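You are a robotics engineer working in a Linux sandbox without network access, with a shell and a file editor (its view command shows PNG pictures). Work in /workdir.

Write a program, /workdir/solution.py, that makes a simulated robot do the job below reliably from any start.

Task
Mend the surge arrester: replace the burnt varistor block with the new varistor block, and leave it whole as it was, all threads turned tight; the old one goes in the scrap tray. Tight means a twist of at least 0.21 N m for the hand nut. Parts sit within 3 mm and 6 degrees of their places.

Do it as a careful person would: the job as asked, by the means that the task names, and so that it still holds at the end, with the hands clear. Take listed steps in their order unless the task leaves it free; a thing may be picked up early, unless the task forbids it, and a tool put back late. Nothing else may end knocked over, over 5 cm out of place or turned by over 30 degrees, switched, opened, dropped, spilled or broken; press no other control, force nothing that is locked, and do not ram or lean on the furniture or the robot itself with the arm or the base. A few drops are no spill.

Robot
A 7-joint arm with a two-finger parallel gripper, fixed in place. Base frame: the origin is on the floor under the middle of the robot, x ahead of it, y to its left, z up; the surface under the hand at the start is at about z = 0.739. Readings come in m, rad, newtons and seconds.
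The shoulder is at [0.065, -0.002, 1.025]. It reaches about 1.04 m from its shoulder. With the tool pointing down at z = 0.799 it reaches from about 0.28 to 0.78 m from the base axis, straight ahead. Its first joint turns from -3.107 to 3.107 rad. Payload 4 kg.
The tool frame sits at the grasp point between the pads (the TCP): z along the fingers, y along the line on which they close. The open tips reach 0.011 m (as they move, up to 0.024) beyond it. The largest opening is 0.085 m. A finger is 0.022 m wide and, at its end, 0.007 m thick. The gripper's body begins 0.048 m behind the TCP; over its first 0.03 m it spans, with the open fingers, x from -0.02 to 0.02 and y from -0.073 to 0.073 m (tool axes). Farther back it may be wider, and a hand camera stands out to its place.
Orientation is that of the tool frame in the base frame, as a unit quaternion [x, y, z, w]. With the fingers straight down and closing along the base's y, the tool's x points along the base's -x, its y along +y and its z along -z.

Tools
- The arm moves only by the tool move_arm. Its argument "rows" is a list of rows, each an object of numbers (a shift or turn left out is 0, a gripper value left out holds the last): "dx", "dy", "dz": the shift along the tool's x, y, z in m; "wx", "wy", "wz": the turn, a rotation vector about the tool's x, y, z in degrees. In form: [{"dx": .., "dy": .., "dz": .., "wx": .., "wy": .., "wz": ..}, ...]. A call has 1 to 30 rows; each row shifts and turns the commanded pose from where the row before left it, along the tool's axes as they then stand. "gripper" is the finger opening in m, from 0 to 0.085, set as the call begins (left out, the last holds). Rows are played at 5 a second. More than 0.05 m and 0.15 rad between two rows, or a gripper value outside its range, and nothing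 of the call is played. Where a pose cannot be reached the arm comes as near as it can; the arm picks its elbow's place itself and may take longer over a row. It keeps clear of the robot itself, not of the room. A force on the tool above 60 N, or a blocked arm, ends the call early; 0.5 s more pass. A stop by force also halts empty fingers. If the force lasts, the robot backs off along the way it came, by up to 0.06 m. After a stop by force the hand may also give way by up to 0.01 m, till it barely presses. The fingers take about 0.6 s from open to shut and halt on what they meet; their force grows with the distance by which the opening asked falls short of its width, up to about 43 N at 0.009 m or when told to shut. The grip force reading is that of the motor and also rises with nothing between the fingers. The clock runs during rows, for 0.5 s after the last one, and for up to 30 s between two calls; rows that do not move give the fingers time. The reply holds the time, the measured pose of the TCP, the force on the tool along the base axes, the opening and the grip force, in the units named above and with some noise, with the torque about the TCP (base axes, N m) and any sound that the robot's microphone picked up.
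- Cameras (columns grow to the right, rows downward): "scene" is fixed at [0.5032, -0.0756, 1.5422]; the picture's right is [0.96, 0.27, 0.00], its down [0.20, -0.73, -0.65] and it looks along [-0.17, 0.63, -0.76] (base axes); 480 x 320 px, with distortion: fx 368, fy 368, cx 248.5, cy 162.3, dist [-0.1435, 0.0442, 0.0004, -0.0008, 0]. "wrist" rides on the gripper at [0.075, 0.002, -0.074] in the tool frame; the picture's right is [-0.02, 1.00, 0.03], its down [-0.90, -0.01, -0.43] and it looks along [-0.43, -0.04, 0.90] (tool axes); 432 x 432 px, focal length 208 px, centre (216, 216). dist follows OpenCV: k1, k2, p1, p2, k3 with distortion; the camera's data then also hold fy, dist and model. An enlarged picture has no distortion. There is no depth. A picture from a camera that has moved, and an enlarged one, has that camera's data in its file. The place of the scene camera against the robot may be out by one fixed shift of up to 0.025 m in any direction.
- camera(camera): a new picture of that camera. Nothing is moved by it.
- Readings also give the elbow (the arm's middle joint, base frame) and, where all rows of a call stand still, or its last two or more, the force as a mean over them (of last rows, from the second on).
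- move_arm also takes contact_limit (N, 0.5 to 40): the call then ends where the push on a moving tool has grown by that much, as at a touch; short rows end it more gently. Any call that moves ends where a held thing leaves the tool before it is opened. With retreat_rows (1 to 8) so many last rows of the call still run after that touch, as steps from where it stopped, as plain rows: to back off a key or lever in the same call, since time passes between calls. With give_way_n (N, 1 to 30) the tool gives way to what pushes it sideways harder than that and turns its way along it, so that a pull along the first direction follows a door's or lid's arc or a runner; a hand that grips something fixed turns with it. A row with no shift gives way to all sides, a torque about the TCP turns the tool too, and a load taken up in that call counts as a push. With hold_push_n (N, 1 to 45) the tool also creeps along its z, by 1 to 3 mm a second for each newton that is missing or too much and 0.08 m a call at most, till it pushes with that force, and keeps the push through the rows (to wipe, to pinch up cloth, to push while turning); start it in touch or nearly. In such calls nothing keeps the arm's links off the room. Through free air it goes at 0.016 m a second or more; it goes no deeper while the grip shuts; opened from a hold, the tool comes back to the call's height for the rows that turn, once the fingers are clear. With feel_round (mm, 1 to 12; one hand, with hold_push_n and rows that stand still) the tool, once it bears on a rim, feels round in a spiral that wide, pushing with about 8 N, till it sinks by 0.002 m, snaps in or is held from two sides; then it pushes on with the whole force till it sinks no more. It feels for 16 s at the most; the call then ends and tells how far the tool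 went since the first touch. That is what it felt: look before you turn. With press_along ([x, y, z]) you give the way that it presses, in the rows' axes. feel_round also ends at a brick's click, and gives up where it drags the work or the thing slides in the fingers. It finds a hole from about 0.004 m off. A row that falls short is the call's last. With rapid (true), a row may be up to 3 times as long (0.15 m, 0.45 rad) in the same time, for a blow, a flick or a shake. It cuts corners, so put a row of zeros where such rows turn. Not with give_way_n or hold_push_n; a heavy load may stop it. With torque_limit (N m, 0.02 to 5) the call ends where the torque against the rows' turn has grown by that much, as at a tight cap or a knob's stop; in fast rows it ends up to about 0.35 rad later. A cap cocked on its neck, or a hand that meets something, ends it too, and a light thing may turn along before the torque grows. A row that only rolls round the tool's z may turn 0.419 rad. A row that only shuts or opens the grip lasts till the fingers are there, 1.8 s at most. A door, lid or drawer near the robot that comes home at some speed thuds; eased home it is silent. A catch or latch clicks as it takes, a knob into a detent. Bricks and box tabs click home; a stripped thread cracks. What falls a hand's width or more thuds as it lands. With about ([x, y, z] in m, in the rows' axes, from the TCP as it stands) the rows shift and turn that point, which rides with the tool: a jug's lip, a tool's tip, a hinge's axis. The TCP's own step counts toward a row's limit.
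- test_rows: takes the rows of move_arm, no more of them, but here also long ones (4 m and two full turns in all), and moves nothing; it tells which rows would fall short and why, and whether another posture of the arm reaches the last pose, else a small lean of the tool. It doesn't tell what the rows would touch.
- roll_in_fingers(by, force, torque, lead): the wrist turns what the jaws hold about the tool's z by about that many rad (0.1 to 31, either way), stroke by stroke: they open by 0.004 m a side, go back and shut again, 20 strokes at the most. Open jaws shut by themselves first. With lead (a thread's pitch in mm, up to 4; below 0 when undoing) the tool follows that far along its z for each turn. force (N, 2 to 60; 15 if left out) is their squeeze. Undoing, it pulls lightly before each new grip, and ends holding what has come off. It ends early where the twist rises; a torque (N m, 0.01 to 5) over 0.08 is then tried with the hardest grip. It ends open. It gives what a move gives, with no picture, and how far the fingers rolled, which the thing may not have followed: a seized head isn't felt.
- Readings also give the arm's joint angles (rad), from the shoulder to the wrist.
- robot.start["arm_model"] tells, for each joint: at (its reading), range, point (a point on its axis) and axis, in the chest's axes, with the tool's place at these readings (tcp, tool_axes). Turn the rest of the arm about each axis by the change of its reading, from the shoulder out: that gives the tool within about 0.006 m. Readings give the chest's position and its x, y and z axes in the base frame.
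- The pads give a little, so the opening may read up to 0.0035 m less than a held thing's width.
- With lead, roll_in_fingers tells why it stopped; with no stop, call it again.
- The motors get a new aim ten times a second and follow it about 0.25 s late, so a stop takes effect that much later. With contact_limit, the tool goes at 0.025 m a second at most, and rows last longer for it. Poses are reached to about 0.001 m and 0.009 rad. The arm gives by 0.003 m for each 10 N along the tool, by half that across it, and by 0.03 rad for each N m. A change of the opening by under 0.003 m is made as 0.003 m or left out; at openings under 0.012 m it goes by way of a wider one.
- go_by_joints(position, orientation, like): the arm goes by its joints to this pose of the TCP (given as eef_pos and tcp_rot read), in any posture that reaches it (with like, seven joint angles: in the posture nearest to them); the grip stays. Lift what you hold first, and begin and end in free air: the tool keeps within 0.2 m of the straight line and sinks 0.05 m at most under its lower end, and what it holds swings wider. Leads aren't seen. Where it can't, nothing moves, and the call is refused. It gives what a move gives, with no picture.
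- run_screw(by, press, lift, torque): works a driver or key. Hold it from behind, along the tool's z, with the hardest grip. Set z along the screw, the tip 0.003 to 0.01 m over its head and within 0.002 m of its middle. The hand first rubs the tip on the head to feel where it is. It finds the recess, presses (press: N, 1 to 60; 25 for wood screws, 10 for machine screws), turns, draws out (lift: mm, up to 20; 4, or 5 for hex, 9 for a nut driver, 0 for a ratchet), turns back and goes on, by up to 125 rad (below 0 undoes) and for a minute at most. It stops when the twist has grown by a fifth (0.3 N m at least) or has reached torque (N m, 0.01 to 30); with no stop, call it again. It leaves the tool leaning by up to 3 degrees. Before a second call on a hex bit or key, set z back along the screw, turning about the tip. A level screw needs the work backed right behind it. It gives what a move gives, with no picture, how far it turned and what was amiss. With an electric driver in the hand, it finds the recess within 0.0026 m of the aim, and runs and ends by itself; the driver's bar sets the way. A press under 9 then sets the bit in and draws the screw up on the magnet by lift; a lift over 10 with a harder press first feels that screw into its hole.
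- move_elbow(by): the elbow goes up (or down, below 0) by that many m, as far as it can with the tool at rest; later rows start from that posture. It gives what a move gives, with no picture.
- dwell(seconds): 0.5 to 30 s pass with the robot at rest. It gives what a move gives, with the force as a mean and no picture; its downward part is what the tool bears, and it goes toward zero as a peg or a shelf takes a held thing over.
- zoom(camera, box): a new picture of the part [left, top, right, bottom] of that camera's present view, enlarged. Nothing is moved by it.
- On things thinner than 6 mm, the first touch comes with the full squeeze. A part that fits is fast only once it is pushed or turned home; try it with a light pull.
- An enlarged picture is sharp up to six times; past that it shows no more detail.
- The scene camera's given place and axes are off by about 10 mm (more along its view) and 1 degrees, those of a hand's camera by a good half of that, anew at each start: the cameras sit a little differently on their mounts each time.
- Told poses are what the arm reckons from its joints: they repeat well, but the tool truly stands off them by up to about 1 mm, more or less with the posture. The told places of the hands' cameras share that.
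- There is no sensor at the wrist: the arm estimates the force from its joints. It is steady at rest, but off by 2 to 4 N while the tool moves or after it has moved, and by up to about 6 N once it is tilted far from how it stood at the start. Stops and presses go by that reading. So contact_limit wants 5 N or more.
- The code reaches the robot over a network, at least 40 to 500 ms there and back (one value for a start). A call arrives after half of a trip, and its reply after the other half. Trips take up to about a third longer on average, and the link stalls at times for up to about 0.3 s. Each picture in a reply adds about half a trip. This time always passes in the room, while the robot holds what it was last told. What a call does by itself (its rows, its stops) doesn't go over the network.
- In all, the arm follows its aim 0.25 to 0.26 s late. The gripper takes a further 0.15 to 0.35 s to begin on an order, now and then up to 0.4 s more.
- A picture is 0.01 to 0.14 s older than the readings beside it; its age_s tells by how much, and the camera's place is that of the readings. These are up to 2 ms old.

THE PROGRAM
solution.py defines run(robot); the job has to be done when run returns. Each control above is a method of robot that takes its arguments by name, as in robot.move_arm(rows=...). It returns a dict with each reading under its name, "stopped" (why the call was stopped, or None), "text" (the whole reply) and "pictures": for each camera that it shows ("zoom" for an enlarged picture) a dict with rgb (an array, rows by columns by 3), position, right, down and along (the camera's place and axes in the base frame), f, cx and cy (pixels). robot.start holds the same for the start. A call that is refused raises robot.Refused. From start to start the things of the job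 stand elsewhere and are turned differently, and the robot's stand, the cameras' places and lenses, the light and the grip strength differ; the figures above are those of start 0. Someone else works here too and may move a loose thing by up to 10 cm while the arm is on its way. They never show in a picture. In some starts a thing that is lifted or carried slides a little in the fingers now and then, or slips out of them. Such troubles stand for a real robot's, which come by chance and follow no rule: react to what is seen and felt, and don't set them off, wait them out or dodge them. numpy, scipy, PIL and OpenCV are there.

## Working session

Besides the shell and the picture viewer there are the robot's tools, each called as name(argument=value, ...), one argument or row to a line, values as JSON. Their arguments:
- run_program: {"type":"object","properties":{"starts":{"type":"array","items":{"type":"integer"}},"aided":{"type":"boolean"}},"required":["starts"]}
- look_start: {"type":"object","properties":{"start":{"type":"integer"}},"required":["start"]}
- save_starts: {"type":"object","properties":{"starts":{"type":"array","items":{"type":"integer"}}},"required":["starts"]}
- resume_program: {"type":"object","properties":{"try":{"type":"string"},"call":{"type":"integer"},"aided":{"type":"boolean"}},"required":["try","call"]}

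Start 0 reads:
clock: 0.0
eef_pos: [0.2242, 0.4012, 1.0692]
tcp_rot: [0.0, 1.0, 0.0, 0.0]
force: [0.0, 0.0, 0.0]
moment: [0.0, 0.01, 0.0]
finger_gap: 0.0852
grasp_force: 0.1
joint angles: [1.164, 0.297, -0.019, 1.429, 0.005, 1.415, 1.958]
elbow: [0.1141, 0.1111, 1.4269]
chest position: [-0.0001, -0.0001, 1.0247]
chest axes: [[1.0, 0.0002, 0.0], [-0.0002, 1.0, 0.0], [0.0, 0.0, 1.0]]
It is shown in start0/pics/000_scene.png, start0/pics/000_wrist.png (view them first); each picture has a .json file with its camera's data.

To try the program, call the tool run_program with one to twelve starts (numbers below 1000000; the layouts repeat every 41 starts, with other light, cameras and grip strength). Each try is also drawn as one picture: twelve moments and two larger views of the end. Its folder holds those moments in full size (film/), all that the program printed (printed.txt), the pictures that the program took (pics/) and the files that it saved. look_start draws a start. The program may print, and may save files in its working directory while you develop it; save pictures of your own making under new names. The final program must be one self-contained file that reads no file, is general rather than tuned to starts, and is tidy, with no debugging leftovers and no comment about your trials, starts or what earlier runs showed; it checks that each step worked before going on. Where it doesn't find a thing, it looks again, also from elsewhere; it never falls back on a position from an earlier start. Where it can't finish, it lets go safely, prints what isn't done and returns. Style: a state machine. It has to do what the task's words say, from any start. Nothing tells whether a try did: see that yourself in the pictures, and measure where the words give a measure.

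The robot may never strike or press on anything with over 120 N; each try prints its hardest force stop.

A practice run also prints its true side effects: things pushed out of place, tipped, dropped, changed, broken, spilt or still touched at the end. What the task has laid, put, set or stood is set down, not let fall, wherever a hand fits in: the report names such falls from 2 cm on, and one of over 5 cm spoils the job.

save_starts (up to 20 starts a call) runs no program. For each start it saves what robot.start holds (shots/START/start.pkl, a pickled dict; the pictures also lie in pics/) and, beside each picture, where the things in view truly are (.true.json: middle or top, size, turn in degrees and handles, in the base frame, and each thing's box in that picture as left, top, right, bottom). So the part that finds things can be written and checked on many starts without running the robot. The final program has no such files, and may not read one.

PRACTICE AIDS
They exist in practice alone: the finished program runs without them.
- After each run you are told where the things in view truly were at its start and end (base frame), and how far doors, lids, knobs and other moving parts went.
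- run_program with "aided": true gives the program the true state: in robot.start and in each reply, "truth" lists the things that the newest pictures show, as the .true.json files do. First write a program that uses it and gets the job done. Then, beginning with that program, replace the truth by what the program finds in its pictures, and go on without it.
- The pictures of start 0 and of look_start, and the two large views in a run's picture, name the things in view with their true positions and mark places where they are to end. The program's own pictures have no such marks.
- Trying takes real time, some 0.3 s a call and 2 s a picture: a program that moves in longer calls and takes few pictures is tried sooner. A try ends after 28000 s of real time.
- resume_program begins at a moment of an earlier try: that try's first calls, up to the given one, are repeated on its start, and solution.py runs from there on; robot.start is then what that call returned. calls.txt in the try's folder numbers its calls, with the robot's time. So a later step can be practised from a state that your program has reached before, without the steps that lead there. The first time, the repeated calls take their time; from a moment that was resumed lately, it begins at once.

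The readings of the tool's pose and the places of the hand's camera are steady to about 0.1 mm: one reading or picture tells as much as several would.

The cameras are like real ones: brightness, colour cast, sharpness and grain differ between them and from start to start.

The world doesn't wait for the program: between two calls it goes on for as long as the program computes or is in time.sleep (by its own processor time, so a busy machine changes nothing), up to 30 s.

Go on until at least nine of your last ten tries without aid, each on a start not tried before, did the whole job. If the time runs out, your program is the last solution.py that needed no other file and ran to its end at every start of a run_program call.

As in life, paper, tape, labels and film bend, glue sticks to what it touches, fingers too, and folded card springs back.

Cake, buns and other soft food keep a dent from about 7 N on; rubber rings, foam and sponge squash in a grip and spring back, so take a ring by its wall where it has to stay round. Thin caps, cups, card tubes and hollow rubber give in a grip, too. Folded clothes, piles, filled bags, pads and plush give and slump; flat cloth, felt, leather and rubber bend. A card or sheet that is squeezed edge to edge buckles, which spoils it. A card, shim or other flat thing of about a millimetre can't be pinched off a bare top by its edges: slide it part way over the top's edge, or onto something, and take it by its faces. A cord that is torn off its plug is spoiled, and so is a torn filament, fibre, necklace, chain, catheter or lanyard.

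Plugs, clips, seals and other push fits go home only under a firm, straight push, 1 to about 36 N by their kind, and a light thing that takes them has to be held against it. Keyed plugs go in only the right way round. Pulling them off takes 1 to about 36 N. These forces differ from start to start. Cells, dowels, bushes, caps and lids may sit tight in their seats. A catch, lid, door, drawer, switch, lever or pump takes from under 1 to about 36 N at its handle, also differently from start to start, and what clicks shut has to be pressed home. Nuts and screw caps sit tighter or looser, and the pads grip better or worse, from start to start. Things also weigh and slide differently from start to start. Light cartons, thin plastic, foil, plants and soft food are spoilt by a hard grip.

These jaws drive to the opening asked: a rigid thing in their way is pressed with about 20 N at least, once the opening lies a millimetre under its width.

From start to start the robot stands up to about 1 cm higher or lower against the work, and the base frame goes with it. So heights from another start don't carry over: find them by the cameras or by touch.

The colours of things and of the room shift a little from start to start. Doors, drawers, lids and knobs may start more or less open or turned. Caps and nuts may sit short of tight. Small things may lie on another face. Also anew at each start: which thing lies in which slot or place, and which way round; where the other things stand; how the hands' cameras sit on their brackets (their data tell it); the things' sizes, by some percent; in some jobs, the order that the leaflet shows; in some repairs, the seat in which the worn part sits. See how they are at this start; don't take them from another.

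```bash
cd /workdir; ls -laR . | head -50; cat start0/pics/*.json; nproc; python3 -V
```

```text
.:
total 16
drwxr-xr-x  4 agent agent 4096 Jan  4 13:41 .
drwxr-xr-x 22 root  root  4096 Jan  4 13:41 ..
drwxr-xr-x  2 agent agent 4096 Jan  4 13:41 pics
drwxr-xr-x  3 agent agent 4096 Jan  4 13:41 start0

./pics:
total 8
drwxr-xr-x 2 agent agent 4096 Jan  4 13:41 .
drwxr-xr-x 4 agent agent 4096 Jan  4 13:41 ..

./start0:
total 12
drwxr-xr-x 3 agent agent 4096 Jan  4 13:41 .
drwxr-xr-x 4 agent agent 4096 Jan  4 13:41 ..
drwxr-xr-x 2 agent agent 4096 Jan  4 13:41 pics

./start0/pics:
total 528
drwxr-xr-x 2 agent agent   4096 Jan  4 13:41 .
drwxr-xr-x 3 agent agent   4096 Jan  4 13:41 ..
-rw-r--r-- 1 agent agent    276 Jan  1  1970 000_scene.json
-rw-r--r-- 1 agent agent 276142 Jan  1  1970 000_scene.png
-rw-r--r-- 1 agent agent    199 Jan  1  1970 000_wrist.json
-rw-r--r-- 1 agent agent 245120 Jan  1  1970 000_wrist.png
{"position": [0.5032, -0.0756, 1.5422], "right": [0.9635, 0.2677, 0.0], "down": [0.2032, -0.7313, -0.6511], "along": [-0.1743, 0.6273, -0.759], "f": 368.0, "cx": 248.5, "cy": 162.3, "fy": 368.0, "dist": [-0.1435, 0.0442, 0.0004, -0.0008, 0], "model": "radial", "age_s": 0.063}{"position": [0.1487, 0.4033, 1.1436], "right": [0.0213, 0.9993, -0.0311], "down": [0.9026, -0.0058, 0.4306], "along": [0.4301, -0.0373, -0.902], "f": 207.5, "cx": 216.0, "cy": 216.0, "age_s": 0.027}2
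Python 3.13.15
```

View /workdir/start0/pics/000_scene.png

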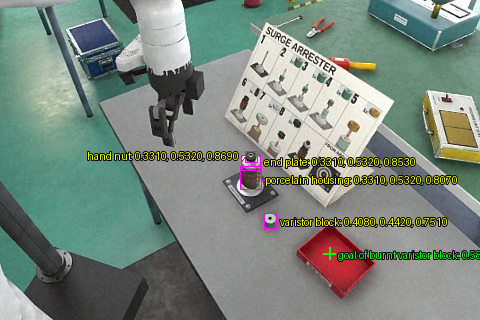

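View /workdir/start0/pics/000_wrist.png

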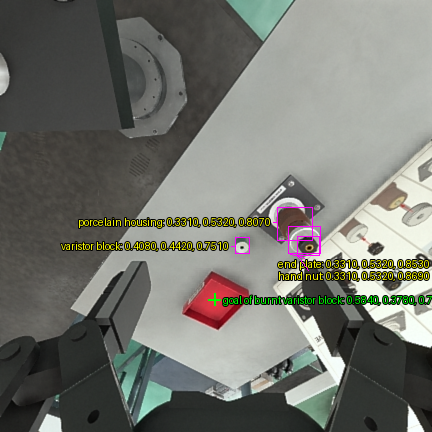

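```bash
cd /workdir; cat > solution.py <<'EOF'
import numpy as np, json
from PIL import Image
def run(robot):
    s=robot.start
    print({k:v for k,v in s.items() if k!='pictures'})
    for i,b in enumerate([[220,15,400,205],[235,20,325,110],[300,50,395,145],[220,80,310,170],[280,110,375,205],[215,140,295,235]]):
        r=robot.zoom(camera='scene',box=b)
        print(r['text'])
        p=r['pictures']['zoom']
        print({k:v for k,v in p.items() if k!='rgb'},p['rgb'].shape)
EOF
```

```text
(no output)
```

run_program(
  starts=[0],
  aided=true,
)

```text
start 0: the program ran to its end; ended at 2 s after 6 calls; force stops 0; side effects: none; picture: runs/001_start0/film.png
truly, at the start (base frame, m): varistor block middle [0.408, 0.442, 0.751], turned -158.0 degrees; porcelain housing middle [0.331, 0.532, 0.807], turned -41.0 degrees; end plate middle [0.331, 0.532, 0.853], turned -41.0 degrees; hand nut middle [0.331, 0.532, 0.869], turned -28.0 degrees; scrap tray top [0.584, 0.378, 0.743], turned -34.0 degrees
truly, at the end (base frame, m): varistor block middle [0.408, 0.442, 0.751], turned -158.0 degrees; porcelain housing middle [0.331, 0.532, 0.807], turned -41.0 degrees; end plate middle [0.331, 0.532, 0.853], turned -41.0 degrees; hand nut middle [0.331, 0.532, 0.869], turned -28.0 degrees; scrap tray top [0.584, 0.378, 0.743], turned -34.0 degrees
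 1.41529, 1.95774], 'range': [[-3.05433, 3.05433], [-2.19911, 2.19911], [-3.05433, 3.05433], [0.03491, 2.53073], [-3.05433, 3.05433], [-2.04204, 2.04204], [-3.05433, 3.05433]], 'point': [[0.06, 0.0, -0.1284], [0.0649, -0.0021, 0.0], [0.0951, 0.0519, 0.2012], [0.1135, 0.1109, 0.4024], [0.1853, 0.304, 0.3702], [0.2245, 0.401, 0.3538], [0.2243, 0.4012, 0.1863]], 'axis': [[0.0, 0.0, 1.0], [-0.9186, 0.3951, 0.0], [-0.1156, -0.2689, -0.9562], [-0.9259, 0.3777, 0.0058], [-0.3724, -0.9151, 0.1547], [-0.9262, 0.3769, 0.0003], [0.0002, -0.0003, 1.0]], 'slides': [False, False, False, False, False, False, False], 'tcp': [0.2243, 0.4012, 0.0443], 'tool_axes': [[-1.0, -0.0005, 0.0002], [-0.0005, 1.0, 0.0003], [-0.0002, 0.0003, -1.0]]}}
1.61 times; it has an f, cx and cy of its own
{'position': array([ 0.5032, -0.0756,  1.5422]), 'right': array([0.9635, 0.2677, 0.    ]), 'down': array([ 0.2032, -0.7313, -0.6511]), 'along': array([-0.1743,  0.6273, -0.759 ]), 'f': 593.2, 'cx': 135.2, 'cy': 249.2, 'age_s': 0.079} (320, 480, 3)
3.40 times; it has an f, cx and cy of its own
{'position': array([ 0.5032, -0.0756,  1.5422]), 'right': array([0.9635, 0.2677, 0.    ]), 'down': array([ 0.2032, -0.7313, -0.6511]), 'along': array([-0.1743,  0.6273, -0.759 ]), 'f': 1252.6, 'cx': 129.3, 'cy': 498.4, 'age_s': 0.088} (320, 480, 3)
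3.22 times; it has an f, cx and cy of its own
{'position': array([ 0.5032, -0.0756,  1.5422]), 'right': array([0.9635, 0.2677, 0.    ]), 'down': array([ 0.2032, -0.7313, -0.6511]), 'along': array([-0.1743,  0.6273, -0.759 ]), 'f': 1185.8, 'cx': -88.7, 'cy': 375.7, 'age_s': 0.077} (320, 480, 3)
3.52 times; it has an f, cx and cy of its own
{'position': array([ 0.5032, -0.0756,  1.5422]), 'right': array([0.9635, 0.2677, 0.    ]), 'down': array([ 0.2032, -0.7313, -0.6511]), 'along': array([-0.1743,  0.6273, -0.759 ]), 'f': 1294.0, 'cx': 180.9, 'cy': 292.6, 'age_s': 0.056} (320, 480, 3)
3.30 times; it has an f, cx and cy of its own
{'position': array([ 0.5032, -0.0756,  1.5422]), 'right': array([0.9635, 0.2677, 0.    ]), 'down': array([ 0.2032, -0.7313, -0.6511]), 'along': array([-0.1743,  0.6273, -0.759 ]), 'f': 1214.9, 'cx': -25.5, 'cy': 176.3, 'age_s': 0.082} (320, 480, 3)
3.35 times; it has an f, cx and cy of its own
{'position': array([ 0.5032, -0.0756,  1.5422]), 'right': array([0.9635, 0.2677, 0.    ]), 'down': array([ 0.2032, -0.7313, -0.6511]), 'along': array([-0.1743,  0.6273, -0.759 ]), 'f': 1231.0, 'cx': 217.9, 'cy': 74.6, 'age_s': 0.041} (320, 480, 3)
```

save_starts(
  starts=[0,1,2,3,4,5,6,7,8,9,10,11,12,13,14,15,16,17,18,19],
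)

```text
shots/0: start.pkl, pics/000_scene.true.json, pics/000_wrist.true.json
shots/1: start.pkl, pics/000_scene.true.json, pics/000_wrist.true.json
shots/2: start.pkl, pics/000_scene.true.json, pics/000_wrist.true.json
shots/3: start.pkl, pics/000_scene.true.json, pics/000_wrist.true.json
shots/4: start.pkl, pics/000_scene.true.json, pics/000_wrist.true.json
shots/5: start.pkl, pics/000_scene.true.json, pics/000_wrist.true.json
shots/6: start.pkl, pics/000_scene.true.json, pics/000_wrist.true.json
shots/7: start.pkl, pics/000_scene.true.json, pics/000_wrist.true.json
shots/8: start.pkl, pics/000_scene.true.json, pics/000_wrist.true.json
shots/9: start.pkl, pics/000_scene.true.json, pics/000_wrist.true.json
shots/10: start.pkl, pics/000_scene.true.json, pics/000_wrist.true.json
shots/11: start.pkl, pics/000_scene.true.json, pics/000_wrist.true.json
shots/12: start.pkl, pics/000_scene.true.json, pics/000_wrist.true.json
shots/13: start.pkl, pics/000_scene.true.json, pics/000_wrist.true.json
shots/14: start.pkl, pics/000_scene.true.json, pics/000_wrist.true.json
shots/15: start.pkl, pics/000_scene.true.json, pics/000_wrist.true.json
shots/16: start.pkl, pics/000_scene.true.json, pics/000_wrist.true.json
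shots/17: start.pkl, pics/000_scene.true.json, pics/000_wrist.true.json
shots/18: start.pkl, pics/000_scene.true.json, pics/000_wrist.true.json
shots/19: start.pkl, pics/000_scene.true.json, pics/000_wrist.true.json
```

```bash
cd /workdir; ls -R runs/001_start0 shots/0; cat runs/001_start0/printed.txt | head -c 5000; echo; cat shots/0/pics/000_scene.true.json; cat runs/001_start0/calls.txt
```

```text
runs/001_start0:
calls.txt
film
film.png
pics
printed.txt
solution.py

runs/001_start0/film:
00_0s.png
01_0s.png
02_0s.png
03_0s.png
04_0s.png
05_0s.png
06_2s.png
07_2s.png
08_2s.png
09_2s.png
10_2s.png
11_2s.png

runs/001_start0/pics:
000_scene.json
000_scene.png
000_wrist.json
000_wrist.png
001_zoom.json
001_zoom.png
002_zoom.json
002_zoom.png
003_zoom.json
003_zoom.png
004_zoom.json
004_zoom.png
005_zoom.json
005_zoom.png
006_zoom.json
006_zoom.png

shots/0:
pics
start.pkl

shots/0/pics:
000_scene.json
000_scene.png
000_scene.true.json
000_wrist.json
000_wrist.png
000_wrist.true.json
{'stopped': None, 'text': 'clock: 0.0\neef_pos: [0.2242, 0.4012, 1.0692]\ntcp_rot: [0.0, 1.0, 0.0, 0.0]\nforce: [0.0, 0.0, 0.0]\nmoment: [0.0, 0.01, 0.0]\nfinger_gap: 0.0852\ngrasp_force: 0.1\njoint angles: [1.164, 0.297, -0.019, 1.429, 0.005, 1.415, 1.958]\nelbow: [0.1141, 0.1111, 1.4269]\nchest position: [-0.0001, -0.0001, 1.0247]\nchest axes: [[1.0, 0.0002, 0.0], [-0.0002, 1.0, 0.0], [0.0, 0.0, 1.0]]', 'clock': 0.0, 'eef_pos': [0.2242, 0.4012, 1.0692], 'tcp_rot': [0.0, 1.0, 0.0, 0.0], 'force': [0.0, 0.0, 0.0], 'moment': [0.0, 0.01, 0.0], 'finger_gap': 0.0852, 'grasp_force': 0.1, 'joint angles': [1.164, 0.297, -0.019, 1.429, 0.005, 1.415, 1.958], 'elbow': [0.1141, 0.1111, 1.4269], 'chest position': [-0.0001, -0.0001, 1.0247], 'chest axes': [[1.0, 0.0002, 0.0], [-0.0002, 1.0, 0.0], [0.0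, 0.0, 1.0]], 'truth': [{'name': 'varistor block', 'centre': [0.408, 0.442, 0.751], 'size': [0.03, 0.03, 0.023], 'yaw': -158.0, 'tilt': 0, 'foot_top_z': [0.739, 0.762]}, {'name': 'porcelain housing', 'centre': [0.331, 0.532, 0.807], 'size': [0.055, 0.055, 0.079], 'yaw': -41.0, 'tilt': 0, 'foot_top_z': [0.768, 0.847]}, {'name': 'end plate', 'centre': [0.331, 0.532, 0.853], 'size': [0.048, 0.048, 0.011], 'yaw': -41.0, 'tilt': 0, 'foot_top_z': [0.848, 0.859]}, {'name': 'hand nut', 'centre': [0.331, 0.532, 0.869], 'size': [0.027, 0.027, 0.017], 'yaw': -28.0, 'tilt': 0, 'foot_top_z': [0.86, 0.877]}, {'name': 'scrap tray', 'top': [0.584, 0.378, 0.743], 'size': [0.136, 0.105], 'yaw': -34.0}], 'arm_model': {'at': [1.16466, 0.29706, -0.01972, 1.42908, 0.00559, 1.41529, 1.95774], 'range': [[-3.05433, 3.05433], [-2.19911, 2.19911], [-3.05433, 3.05433], [0.03491, 2.53073], [-3.05433, 3.05433], [-2.04204, 2.04204], [-3.05433, 3.05433]], 'point': [[0.06, 0.0, -0.1284], [0.0649, -0.0021, 0.0], [0.0951, 0.0519, 0.2012], [0.1135, 0.1109, 0.4024], [0.1853, 0.304, 0.3702], [0.2245, 0.401, 0.3538], [0.2243, 0.4012, 0.1863]], 'axis': [[0.0, 0.0, 1.0], [-0.9186, 0.3951, 0.0], [-0.1156, -0.2689, -0.9562], [-0.9259, 0.3777, 0.0058], [-0.3724, -0.9151, 0.1547], [-0.9262, 0.3769, 0.0003], [0.0002, -0.0003, 1.0]], 'slides': [False, False, False, False, False, False, False], 'tcp': [0.2243, 0.4012, 0.0443], 'tool_axes': [[-1.0, -0.0005, 0.0002], [-0.0005, 1.0, 0.0003], [-0.0002, 0.0003, -1.0]]}}
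1.61 times; it has an f, cx and cy of its own
{'position': array([ 0.5032, -0.0756,  1.5422]), 'right': array([0.9635, 0.2677, 0.    ]), 'down': array([ 0.2032, -0.7313, -0.6511]), 'along': array([-0.1743,  0.6273, -0.759 ]), 'f': 593.2, 'cx': 135.2, 'cy': 249.2, 'age_s': 0.079} (320, 480, 3)
3.40 times; it has an f, cx and cy of its own
{'position': array([ 0.5032, -0.0756,  1.5422]), 'right': array([0.9635, 0.2677, 0.    ]), 'down': array([ 0.2032, -0.7313, -0.6511]), 'along': array([-0.1743,  0.6273, -0.759 ]), 'f': 1252.6, 'cx': 129.3, 'cy': 498.4, 'age_s': 0.088} (320, 480, 3)
3.22 times; it has an f, cx and cy of its own
{'position': array([ 0.5032, -0.0756,  1.5422]), 'right': array([0.9635, 0.2677, 0.    ]), 'down': array([ 0.2032, -0.7313, -0.6511]), 'along': array([-0.1743,  0.6273, -0.759 ]), 'f': 1185.8, 'cx': -88.7, 'cy': 375.7, 'age_s': 0.077} (320, 480, 3)
3.52 times; it has an f, cx and cy of its own
{'position': array([ 0.5032, -0.0756,  1.5422]), 'right': array([0.9635, 0.2677, 0.    ]), 'down': array([ 0.2032, -0.7313, -0.6511]), 'along': array([-0.1743,  0.6273, -0.759 ]), 'f': 1294.0, 'cx': 180.9, 'cy': 292.6, 'age_s': 0.056} (320, 480, 3)
3.30 times; it has an f, cx and cy of its own
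{'position': array([ 0.5032, -0.0756,  1.5422]), 'right': array([0.9635, 0.2677, 0.    ]), 'down': array([ 0.2032, -0.7313, -0.6511]), 'along': array([-0.1743,  0.6273, -0.759 ]), 'f': 1214.9, 'cx': -25.5, 'cy': 176.3, 'age_s': 0.082} (320, 480, 3)
3.35 times; it has an f, cx and cy of its own
{'position': array([ 0.5032, -0.0756,  1.5422]), 'right': array([0.9635, 0.2677, 0.    ]), 'down': array([ 0.2032, -0.7313, -0.6511]), 'along': array([-0.1743,  0.6273, -0.759 ]), 'f': 1231.0, 'cx': 217.9, 'cy': 74.6, 'age_s': 0.041} (320, 480, 3)

{"time_s": 0.0, "things": [{"name": "varistor block", "centre": [0.408, 0.442, 0.751], "size": [0.03, 0.03, 0.023], "yaw": -158.0, "tilt": 0, "foot_top_z": [0.739, 0.762], "box": [264, 213, 276, 228]}, {"name": "porcelain housing", "centre": [0.331, 0.532, 0.807], "size": [0.055, 0.055, 0.079], "yaw": -41.0, "tilt": 0, "foot_top_z": [0.768, 0.847], "box": [240, 166, 261, 189]}, {"name": "end plate", "centre": [0.331, 0.532, 0.853], "size": [0.048, 0.048, 0.011], "yaw": -41.0, "tilt": 0, "foot_top_z": [0.848, 0.859], "box": [241, 155, 260, 170]}, {"name": "hand nut", "centre": [0.331, 0.532, 0.869], "size": [0.027, 0.027, 0.017], "yaw": -28.0, "tilt": 0, "foot_top_z": [0.86, 0.877], "box": [245, 151, 257, 162]}, {"name": "scrap tray", "top": [0.584, 0.378, 0.743], "size": [0.136, 0.105], "yaw": -34.0}]}1 0.1 s zoom
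2 0.6 s zoom
3 0.9 s zoom
4 1.3 s zoom
5 1.7 s zoom
6 2.0 s zoom
```

```bash
cd /workdir; mkdir -p tools v; cat > tools/mont.py <<'EOF'
import sys
from PIL import Image
# usage: mont.py out cols scale files...
out,cols,sc=sys.argv[1],int(sys.argv[2]),float(sys.argv[3])
ims=[Image.open(f).convert('RGB') for f in sys.argv[4:]]
ims=[i.resize((int(i.width*sc),int(i.height*sc)),Image.LANCZOS) for i in ims]
w=max(i.width for i in ims);h=max(i.height for i in ims)
rows=(len(ims)+cols-1)//cols
M=Image.new('RGB',(w*cols,h*rows))
from PIL import ImageDraw
d=ImageDraw.Draw(M)
for k,i in enumerate(ims):
    M.paste(i,((k%cols)*w,(k//cols)*h))
    d.text(((k%cols)*w+3,(k//cols)*h+3),sys.argv[4+k][-34:],fill=(255,255,0))
M.save(out)
EOF
python3 tools/mont.py v/a.png 2 2 runs/001_start0/pics/00[1-6]_zoom.png
```

```text
(no output)
```

View /workdir/v/a.png

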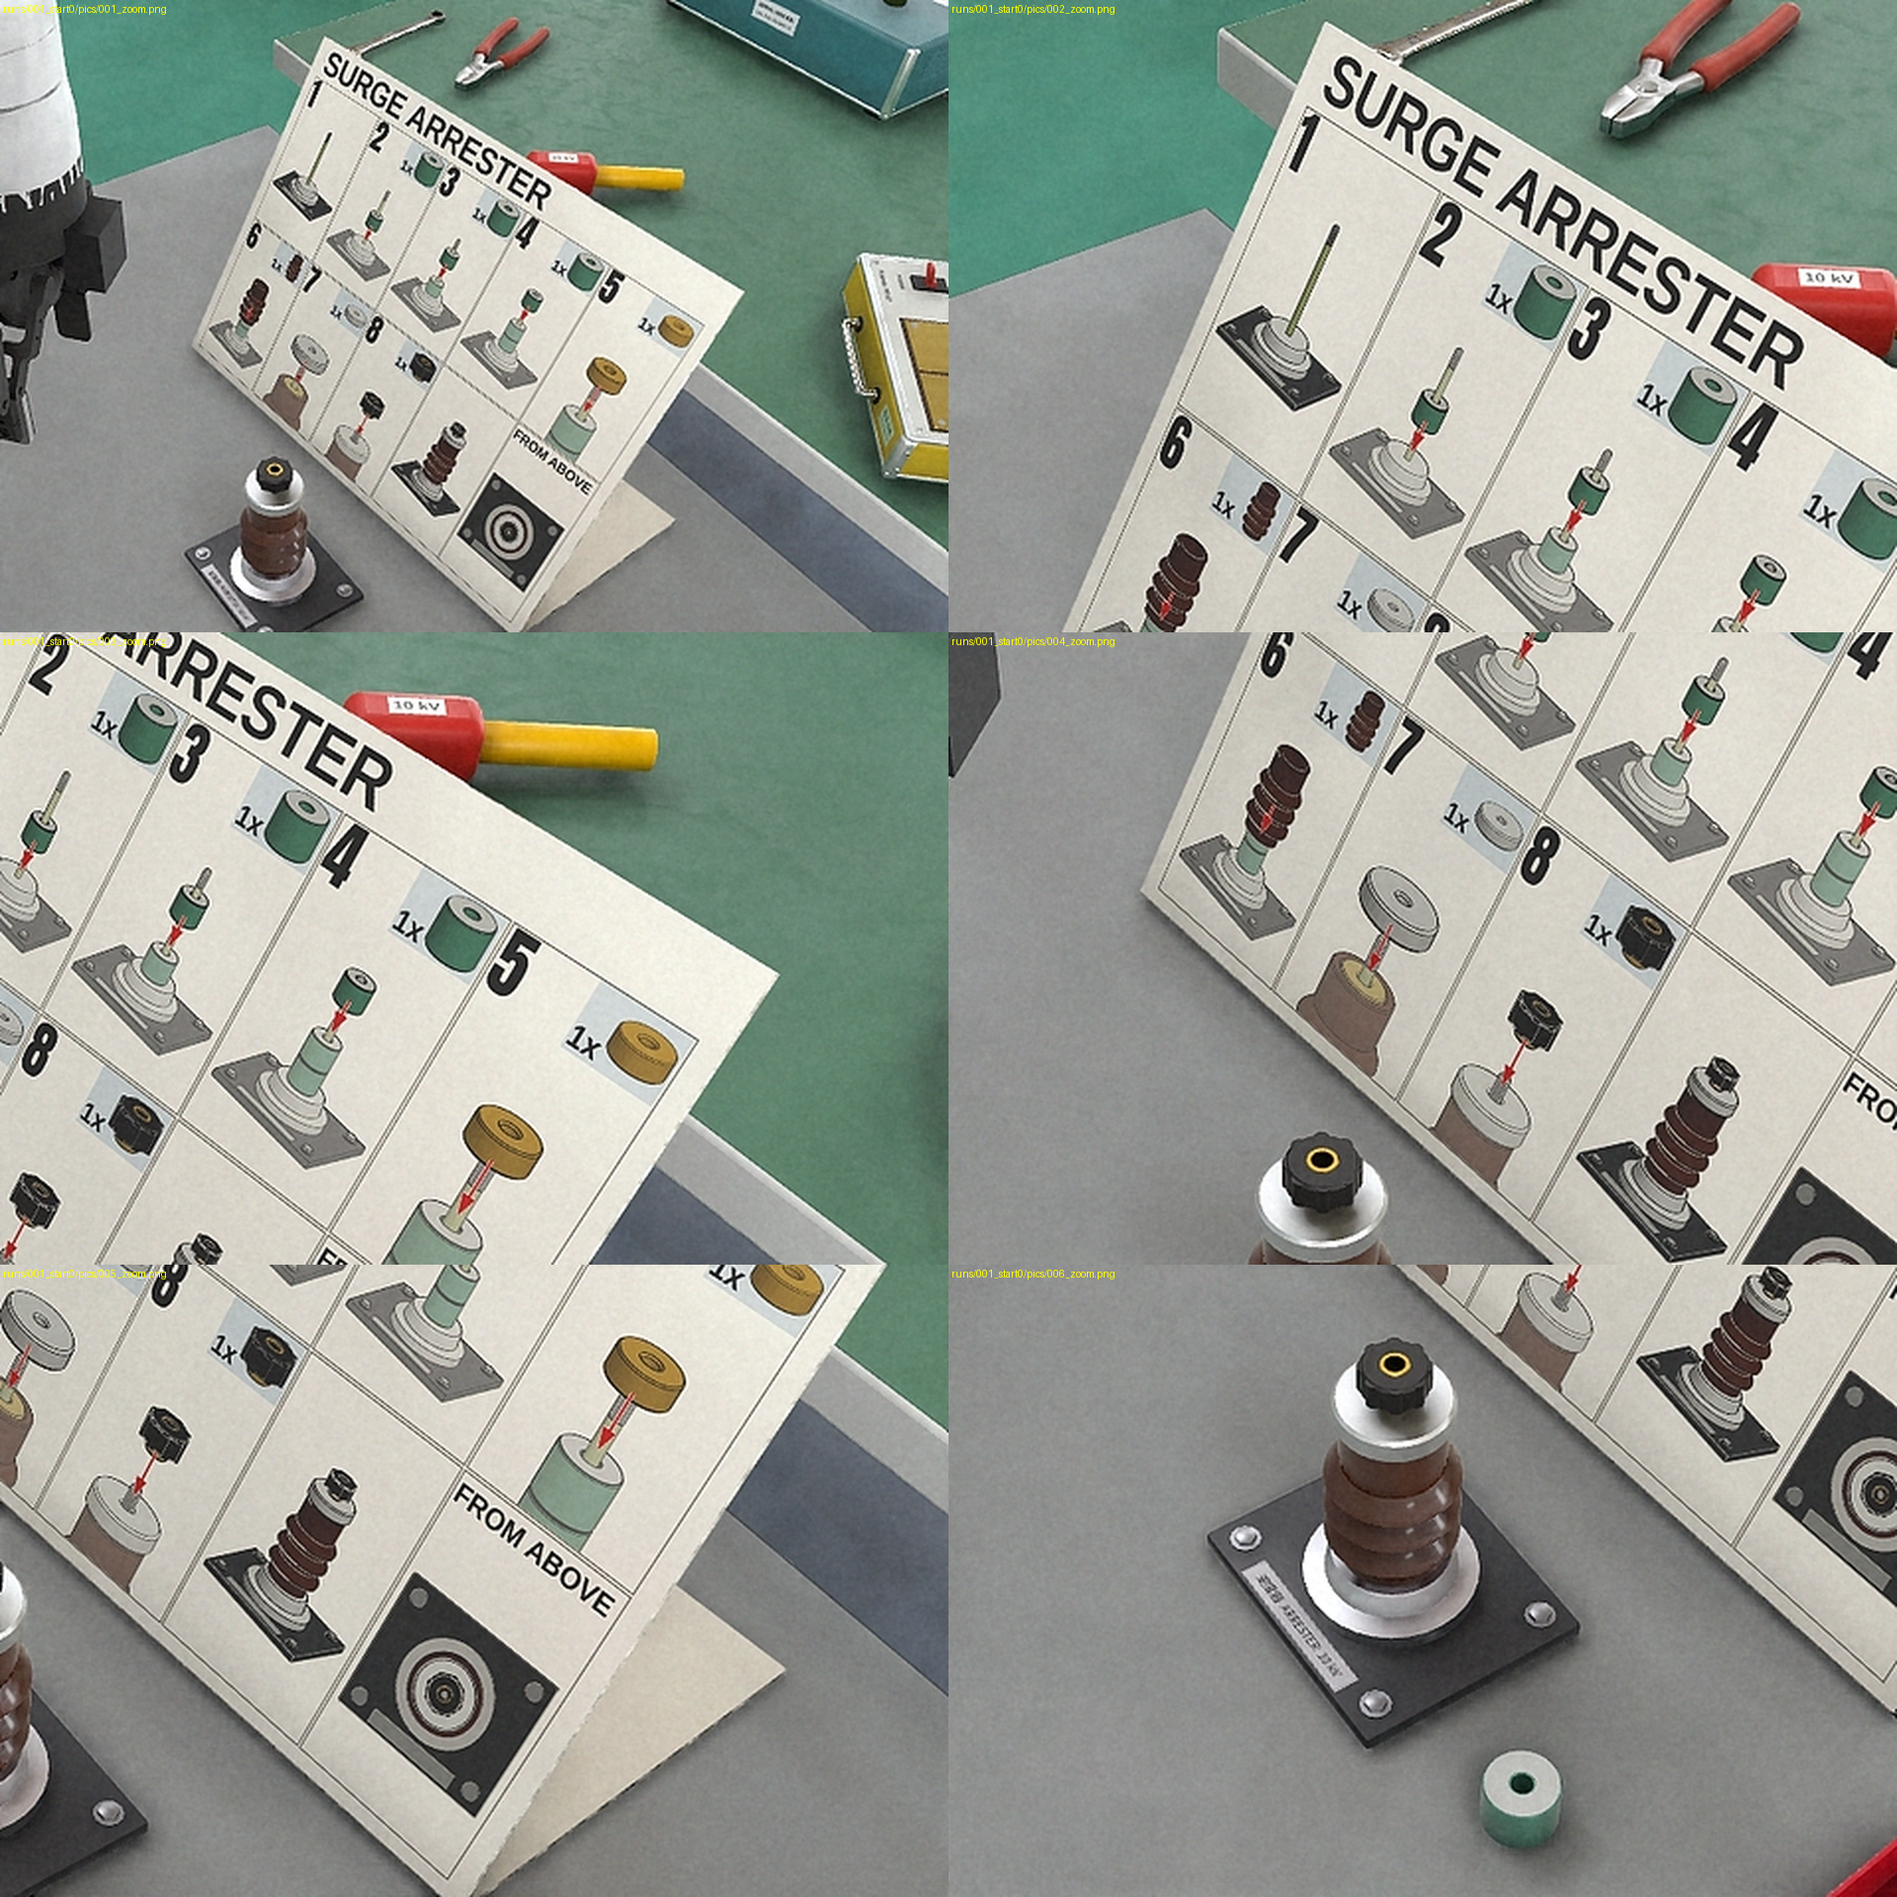

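```bash
cd /workdir; python3 tools/mont.py v/a.png 4 1 $(for i in $(seq 0 19); do echo shots/$i/pics/000_scene.png; done); python3 tools/mont.py v/b.png 5 0.9 $(for i in $(seq 0 19); do echo shots/$i/pics/000_wrist.png; done)
python3 - <<'EOF'
import json,pickle,numpy as np
for i in range(20):
    s=pickle.load(open(f'/workdir/shots/{i}/start.pkl','rb'))
    T={}
    for c in ('scene','wrist'):
        for t in json.load(open(f'/workdir/shots/{i}/pics/000_{c}.true.json'))['things']: T[t['name']]=t
    print(i,s['eef_pos'],s['tcp_rot'],s['chest position'],np.round(s['pictures']['scene']['position'],2),s['pictures']['scene']['f'],s['pictures']['wrist']['f'])
    for n,t in T.items(): print('    ',n[:9],t.get('centre',t.get('top')),t['size'],t['yaw'],t.get('tilt'),t.get('foot_top_z'))
EOF
```

```text
0 [0.2242, 0.4012, 1.0692] [0.0, 1.0, 0.0, 0.0] [-0.0001, -0.0001, 1.0247] [ 0.5  -0.08  1.54] 368.0 207.5
     varistor  [0.408, 0.442, 0.751] [0.03, 0.03, 0.023] -158.0 0 [0.739, 0.762]
     porcelain [0.331, 0.532, 0.807] [0.055, 0.055, 0.079] -41.0 0 [0.768, 0.847]
     end plate [0.331, 0.532, 0.853] [0.048, 0.048, 0.011] -41.0 0 [0.848, 0.859]
     hand nut [0.331, 0.532, 0.869] [0.027, 0.027, 0.017] -28.0 0 [0.86, 0.877]
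     scrap tra [0.584, 0.378, 0.743] [0.136, 0.105] -34.0 None None
1 [0.2032, 0.4135, 1.0553] [0.0, 1.0, 0.0, 0.0] [0.0001, 0.0002, 1.0249] [-0.35  0.61  1.4 ] 390.8 202.4
     varistor  [0.349, 0.461, 0.75] [0.032, 0.032, 0.024] -31.0 0 [0.738, 0.762]
     porcelain [0.286, 0.566, 0.809] [0.057, 0.057, 0.082] -39.0 0 [0.768, 0.85]
     end plate [0.286, 0.566, 0.856] [0.049, 0.049, 0.012] -39.0 0 [0.85, 0.862]
     hand nut [0.286, 0.566, 0.873] [0.028, 0.028, 0.018] 115.0 0 [0.864, 0.882]
     scrap tra [0.468, 0.342, 0.753] [0.14, 0.124, 0.031] 170.0 0 [0.738, 0.769]
     leaflet [0.367, 0.743, 0.861] [0.388, 0.178, 0.245] -41.0 0 [0.738, 0.983]
2 [0.0331, 0.3747, 1.1503] [-0.001, 1.0, 0.001, -0.001] [0.0001, -0.0, 1.0249] [-0.36  0.69  1.35] 394.7 201.8
     varistor  [0.255, 0.396, 0.742] [0.031, 0.031, 0.023] -95.0 0 [0.731, 0.754]
     porcelain [0.165, 0.585, 0.8] [0.056, 0.056, 0.081] -34.0 0 [0.76, 0.84]
     end plate [0.165, 0.585, 0.847] [0.048, 0.048, 0.012] -34.0 0 [0.841, 0.853]
     hand nut [0.165, 0.585, 0.864] [0.028, 0.028, 0.017] 88.0 0 [0.855, 0.873]
     scrap tra [0.343, 0.492, 0.735] [0.135, 0.114] -70.0 None None
3 [0.2582, 0.2735, 1.1174] [0.001, 1.0, 0.001, 0.0] [0.0, 0.0001, 1.0248] [0.17 0.34 1.69] 394.7 209.3
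     varistor  [0.415, 0.647, 0.741] [0.03, 0.03, 0.022] -39.0 0 [0.73, 0.752]
     porcelain [0.347, 0.6, 0.796] [0.053, 0.053, 0.077] -41.0 0 [0.758, 0.835]
     end plate [0.347, 0.6, 0.841] [0.046, 0.046, 0.011] -41.0 0 [0.836, 0.847]
     hand nut [0.347, 0.6, 0.855] [0.026, 0.026, 0.017] -41.0 0 [0.847, 0.863]
     scrap tra [0.513, 0.398, 0.734] [0.136, 0.118] -54.0 None None
4 [0.366, -0.2786, 1.16] [0.0, 1.0, 0.0, 0.0] [-0.0, 0.0001, 1.0248] [0.44 0.03 1.68] 390.8 183.4
     varistor  [0.481, -0.376, 0.758] [0.032, 0.032, 0.024] -19.0 0 [0.746, 0.77]
     porcelain [0.642, -0.081, 0.817] [0.057, 0.057, 0.082] -102.0 0 [0.776, 0.858]
     end plate [0.642, -0.081, 0.864] [0.049, 0.049, 0.012] -102.0 0 [0.858, 0.87]
     hand nut [0.642, -0.081, 0.881] [0.028, 0.028, 0.018] 77.0 0 [0.872, 0.89]
     scrap tra [0.52, -0.208, 0.762] [0.14, 0.112, 0.032] -130.0 0 [0.746, 0.778]
5 [0.4003, -0.2259, 1.1184] [0.0, 1.0, 0.0, 0.0] [-0.0001, 0.0, 1.0249] [0.4  0.62 1.58] 370.1 193.8
     varistor  [0.632, -0.043, 0.762] [0.034, 0.034, 0.025] -121.0 0 [0.749, 0.774]
     porcelain [0.63, 0.142, 0.825] [0.061, 0.061, 0.088] -85.0 0 [0.781, 0.869]
     end plate [0.63, 0.142, 0.876] [0.053, 0.053, 0.013] -85.0 0 [0.87, 0.882]
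     hand nut [0.63, 0.142, 0.892] [0.03, 0.03, 0.019] -85.0 0 [0.882, 0.901]
     scrap tra [0.636, -0.187, 0.764] [0.143, 0.119, 0.029] 11.0 0 [0.749, 0.778]
6 [0.3587, -0.1125, 1.1609] [-0.003, 1.0, -0.001, 0.0] [0.0, -0.0, 1.025] [0.19 0.13 2.05] 394.7 184.3
     varistor  [0.482, -0.012, 0.762] [0.032, 0.032, 0.024] -40.0 0 [0.749, 0.774]
     porcelain [0.591, 0.025, 0.822] [0.058, 0.058, 0.085] -96.0 0 [0.78, 0.865]
     end plate [0.591, 0.025, 0.871] [0.051, 0.051, 0.012] -96.0 0 [0.865, 0.877]
     hand nut [0.591, 0.025, 0.886] [0.029, 0.029, 0.018] -96.0 0 [0.877, 0.895]
     scrap tra [0.542, -0.231, 0.754] [0.14, 0.114] -28.0 None None
7 [0.0696, 0.3695, 1.1572] [0.0, 1.0, 0.0, 0.0] [-0.0, -0.0, 1.0247] [0.3  0.13 1.7 ] 333.4 191.1
     varistor  [0.492, 0.307, 0.749] [0.033, 0.033, 0.025] 0.0 0 [0.736, 0.761]
     porcelain [0.336, 0.505, 0.81] [0.059, 0.059, 0.086] -40.0 0 [0.767, 0.853]
     end plate [0.336, 0.505, 0.86] [0.052, 0.052, 0.012] -40.0 0 [0.854, 0.866]
     hand nut [0.336, 0.505, 0.876] [0.03, 0.03, 0.019] -40.0 0 [0.866, 0.885]
     scrap tra [0.316, 0.363, 0.74] [0.15, 0.107] -31.0 None None
8 [0.3753, -0.032, 1.1627] [0.0, 1.0, 0.001, 0.001] [0.0001, -0.0001, 1.0248] [0.37 0.12 1.72] 394.7 181.9
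     varistor  [0.542, -0.084, 0.757] [0.033, 0.033, 0.025] 46.0 0 [0.744, 0.769]
     porcelain [0.642, 0.188, 0.819] [0.06, 0.06, 0.086] -76.0 0 [0.775, 0.862]
     end plate [0.642, 0.188, 0.869] [0.052, 0.052, 0.012] -76.0 0 [0.862, 0.875]
     hand nut [0.642, 0.188, 0.884] [0.03, 0.03, 0.019] -76.0 0 [0.875, 0.893]
     scrap tra [0.65, -0.032, 0.749] [0.132, 0.113] -77.0 None None
9 [0.0332, 0.4584, 1.0553] [0.001, 1.0, 0.001, 0.001] [0.0, -0.0, 1.0248] [0.28 0.2  1.7 ] 299.6 183.2
     varistor  [0.316, 0.496, 0.749] [0.03, 0.03, 0.022] 144.0 0 [0.738, 0.76]
     porcelain [0.316, 0.639, 0.805] [0.054, 0.054, 0.078] -42.0 0 [0.766, 0.844]
     end plate [0.316, 0.639, 0.85] [0.047, 0.047, 0.011] -42.0 0 [0.845, 0.856]
     hand nut [0.316, 0.639, 0.865] [0.027, 0.027, 0.017] 174.0 0 [0.856, 0.873]
     scrap tra [0.397, 0.371, 0.742] [0.144, 0.105] 144.0 None None
10 [0.3774, 0.262, 1.1304] [0.0, 1.0, 0.0, 0.0] [-0.0, -0.0001, 1.0248] [0.03 0.34 1.64] 390.8 210.0
     varistor  [0.187, 0.394, 0.761] [0.031, 0.031, 0.023] 117.0 0 [0.749, 0.772]
     porcelain [0.272, 0.523, 0.818] [0.055, 0.055, 0.08] -43.0 0 [0.778, 0.857]
     end plate [0.272, 0.523, 0.864] [0.048, 0.048, 0.011] -43.0 0 [0.858, 0.869]
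     hand nut [0.272, 0.523, 0.878] [0.027, 0.027, 0.017] -43.0 0 [0.869, 0.886]
     scrap tra [0.448, 0.383, 0.765] [0.151, 0.111, 0.031] -13.0 0 [0.749, 0.78]
11 [0.4561, -0.0599, 1.0664] [0.0, 1.0, 0.0, 0.001] [0.0002, -0.0002, 1.0247] [0.26 0.19 1.72] 402.6 218.3
     varistor  [0.352, 0.248, 0.748] [0.03, 0.03, 0.023] 34.0 0 [0.737, 0.76]
     porcelain [0.441, 0.354, 0.805] [0.054, 0.054, 0.079] -55.0 0 [0.765, 0.844]
     end plate [0.441, 0.354, 0.85] [0.047, 0.047, 0.011] -55.0 0 [0.845, 0.856]
     hand nut [0.441, 0.354, 0.865] [0.027, 0.027, 0.017] 133.0 0 [0.856, 0.873]
     scrap tra [0.572, 0.238, 0.741] [0.136, 0.114] -103.0 None None
12 [0.3592, 0.2444, 1.0779] [-0.001, 1.0, 0.0, 0.001] [-0.0001, 0.0, 1.0247] [-0.04 -0.79  1.58] 394.7 206.4
     varistor  [0.607, -0.074, 0.744] [0.03, 0.03, 0.023] -168.0 0 [0.733, 0.756]
     porcelain [0.664, 0.002, 0.8] [0.054, 0.054, 0.079] -90.0 0 [0.761, 0.84]
     end plate [0.664, 0.002, 0.846] [0.047, 0.047, 0.011] -90.0 0 [0.84, 0.852]
     hand nut [0.664, 0.002, 0.86] [0.027, 0.027, 0.017] 42.0 0 [0.852, 0.869]
     scrap tra [0.698, -0.261, 0.737] [0.129, 0.102] -87.0 None None
13 [0.3394, -0.1616, 1.1684] [0.0, 1.0, 0.0, 0.0] [-0.0001, 0.0001, 1.0246] [0.15 0.34 1.52] 386.9 203.7
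     varistor  [0.53, 0.037, 0.754] [0.033, 0.033, 0.025] -146.0 0 [0.742, 0.767]
     porcelain [0.629, 0.122, 0.817] [0.06, 0.06, 0.087] -82.0 0 [0.773, 0.86]
     end plate [0.629, 0.122, 0.867] [0.052, 0.052, 0.013] -82.0 0 [0.861, 0.873]
     hand nut [0.629, 0.122, 0.883] [0.03, 0.03, 0.019] -82.0 0 [0.873, 0.892]
     scrap tra [0.679, -0.052, 0.746] [0.137, 0.113] -99.0 None None
14 [0.4674, -0.0323, 1.0663] [0.0, 1.0, 0.0, 0.001] [0.0, 0.0001, 1.0249] [ 0.47 -0.01  1.67] 364.7 193.9
     varistor  [0.64, 0.457, 0.747] [0.03, 0.03, 0.023] 115.0 0 [0.735, 0.758]
     porcelain [0.571, 0.399, 0.803] [0.054, 0.054, 0.079] -58.0 0 [0.764, 0.842]
     end plate [0.571, 0.399, 0.849] [0.047, 0.047, 0.011] -58.0 0 [0.843, 0.854]
     hand nut [0.571, 0.399, 0.863] [0.027, 0.027, 0.017] -58.0 0 [0.854, 0.871]
     scrap tra [0.559, 0.202, 0.75] [0.15, 0.118, 0.03] 101.0 0 [0.735, 0.765]
15 [0.0578, 0.4294, 1.081] [0.001, 1.0, 0.0, 0.0] [0.0001, -0.0001, 1.0246] [0.21 0.26 1.74] 398.6 187.9
     varistor  [0.559, 0.131, 0.744] [0.031, 0.031, 0.023] -12.0 0 [0.732, 0.756]
     porcelain [0.417, 0.461, 0.802] [0.056, 0.056, 0.081] -46.0 0 [0.762, 0.843]
     end plate [0.417, 0.461, 0.849] [0.049, 0.049, 0.012] -46.0 0 [0.843, 0.855]
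     hand nut [0.417, 0.461, 0.864] [0.028, 0.028, 0.017] 179.0 0 [0.855, 0.873]
     scrap tra [0.673, 0.208, 0.736] [0.133, 0.11] -50.0 None None
16 [0.3753, 0.0281, 1.1427] [0.001, 1.0, 0.0, 0.001] [-0.0, -0.0001, 1.0248] [0.2  0.3  1.72] 402.6 194.3
     varistor  [0.512, 0.184, 0.747] [0.033, 0.033, 0.025] -160.0 0 [0.734, 0.759]
     porcelain [0.488, 0.48, 0.808] [0.059, 0.059, 0.086] -56.0 0 [0.765, 0.851]
     end plate [0.488, 0.48, 0.858] [0.051, 0.051, 0.012] -56.0 0 [0.852, 0.864]
     hand nut [0.488, 0.48, 0.874] [0.029, 0.029, 0.019] 42.0 0 [0.864, 0.883]
     scrap tra [0.612, 0.37, 0.739] [0.13, 0.116] -42.0 None None
17 [0.5443, 0.1314, 1.0605] [0.001, 1.0, 0.0, 0.0] [-0.0, 0.0001, 1.0248] [0.23 0.1  1.68] 394.7 190.5
     varistor  [0.535, 0.351, 0.748] [0.032, 0.032, 0.024] 132.0 0 [0.736, 0.76]
     porcelain [0.432, 0.437, 0.807] [0.057, 0.057, 0.082] -45.0 0 [0.766, 0.848]
     end plate [0.432, 0.437, 0.855] [0.049, 0.049, 0.012] -45.0 0 [0.849, 0.861]
     hand nut [0.432, 0.437, 0.87] [0.028, 0.028, 0.018] 112.0 0 [0.861, 0.879]
     scrap tra [0.638, 0.2, 0.752] [0.16, 0.118, 0.032] -85.0 0 [0.736, 0.768]
18 [0.334, 0.3159, 1.0927] [0.002, 1.0, -0.001, 0.0] [-0.0, -0.0, 1.0249] [0.19 0.2  1.71] 394.7 197.1
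     varistor  [0.139, 0.501, 0.745] [0.03, 0.03, 0.023] 67.0 0 [0.733, 0.756]
     porcelain [0.018, 0.609, 0.802] [0.055, 0.055, 0.079] -6.0 0 [0.762, 0.841]
     end plate [0.018, 0.609, 0.847] [0.048, 0.048, 0.011] -6.0 0 [0.842, 0.853]
     hand nut [0.018, 0.609, 0.864] [0.027, 0.027, 0.017] 88.0 0 [0.856, 0.873]
     scrap tra [0.346, 0.585, 0.748] [0.147, 0.118, 0.03] 18.0 0 [0.733, 0.763]
19 [0.2199, 0.3054, 1.13] [0.0, 1.0, 0.0, 0.0] [-0.0, 0.0001, 1.025] [0.24 0.08 1.7 ] 362.6 215.1
     varistor  [0.276, 0.338, 0.76] [0.033, 0.033, 0.025] -126.0 0 [0.748, 0.773]
     porcelain [0.317, 0.513, 0.822] [0.059, 0.059, 0.086] -42.0 0 [0.779, 0.865]
     end plate [0.317, 0.513, 0.872] [0.052, 0.052, 0.012] -42.0 0 [0.866, 0.878]
     hand nut [0.317, 0.513, 0.889] [0.03, 0.03, 0.019] -104.0 0 [0.88, 0.899]
     scrap tra [0.446, 0.302, 0.764] [0.161, 0.118, 0.032] -171.0 0 [0.748, 0.78]
```

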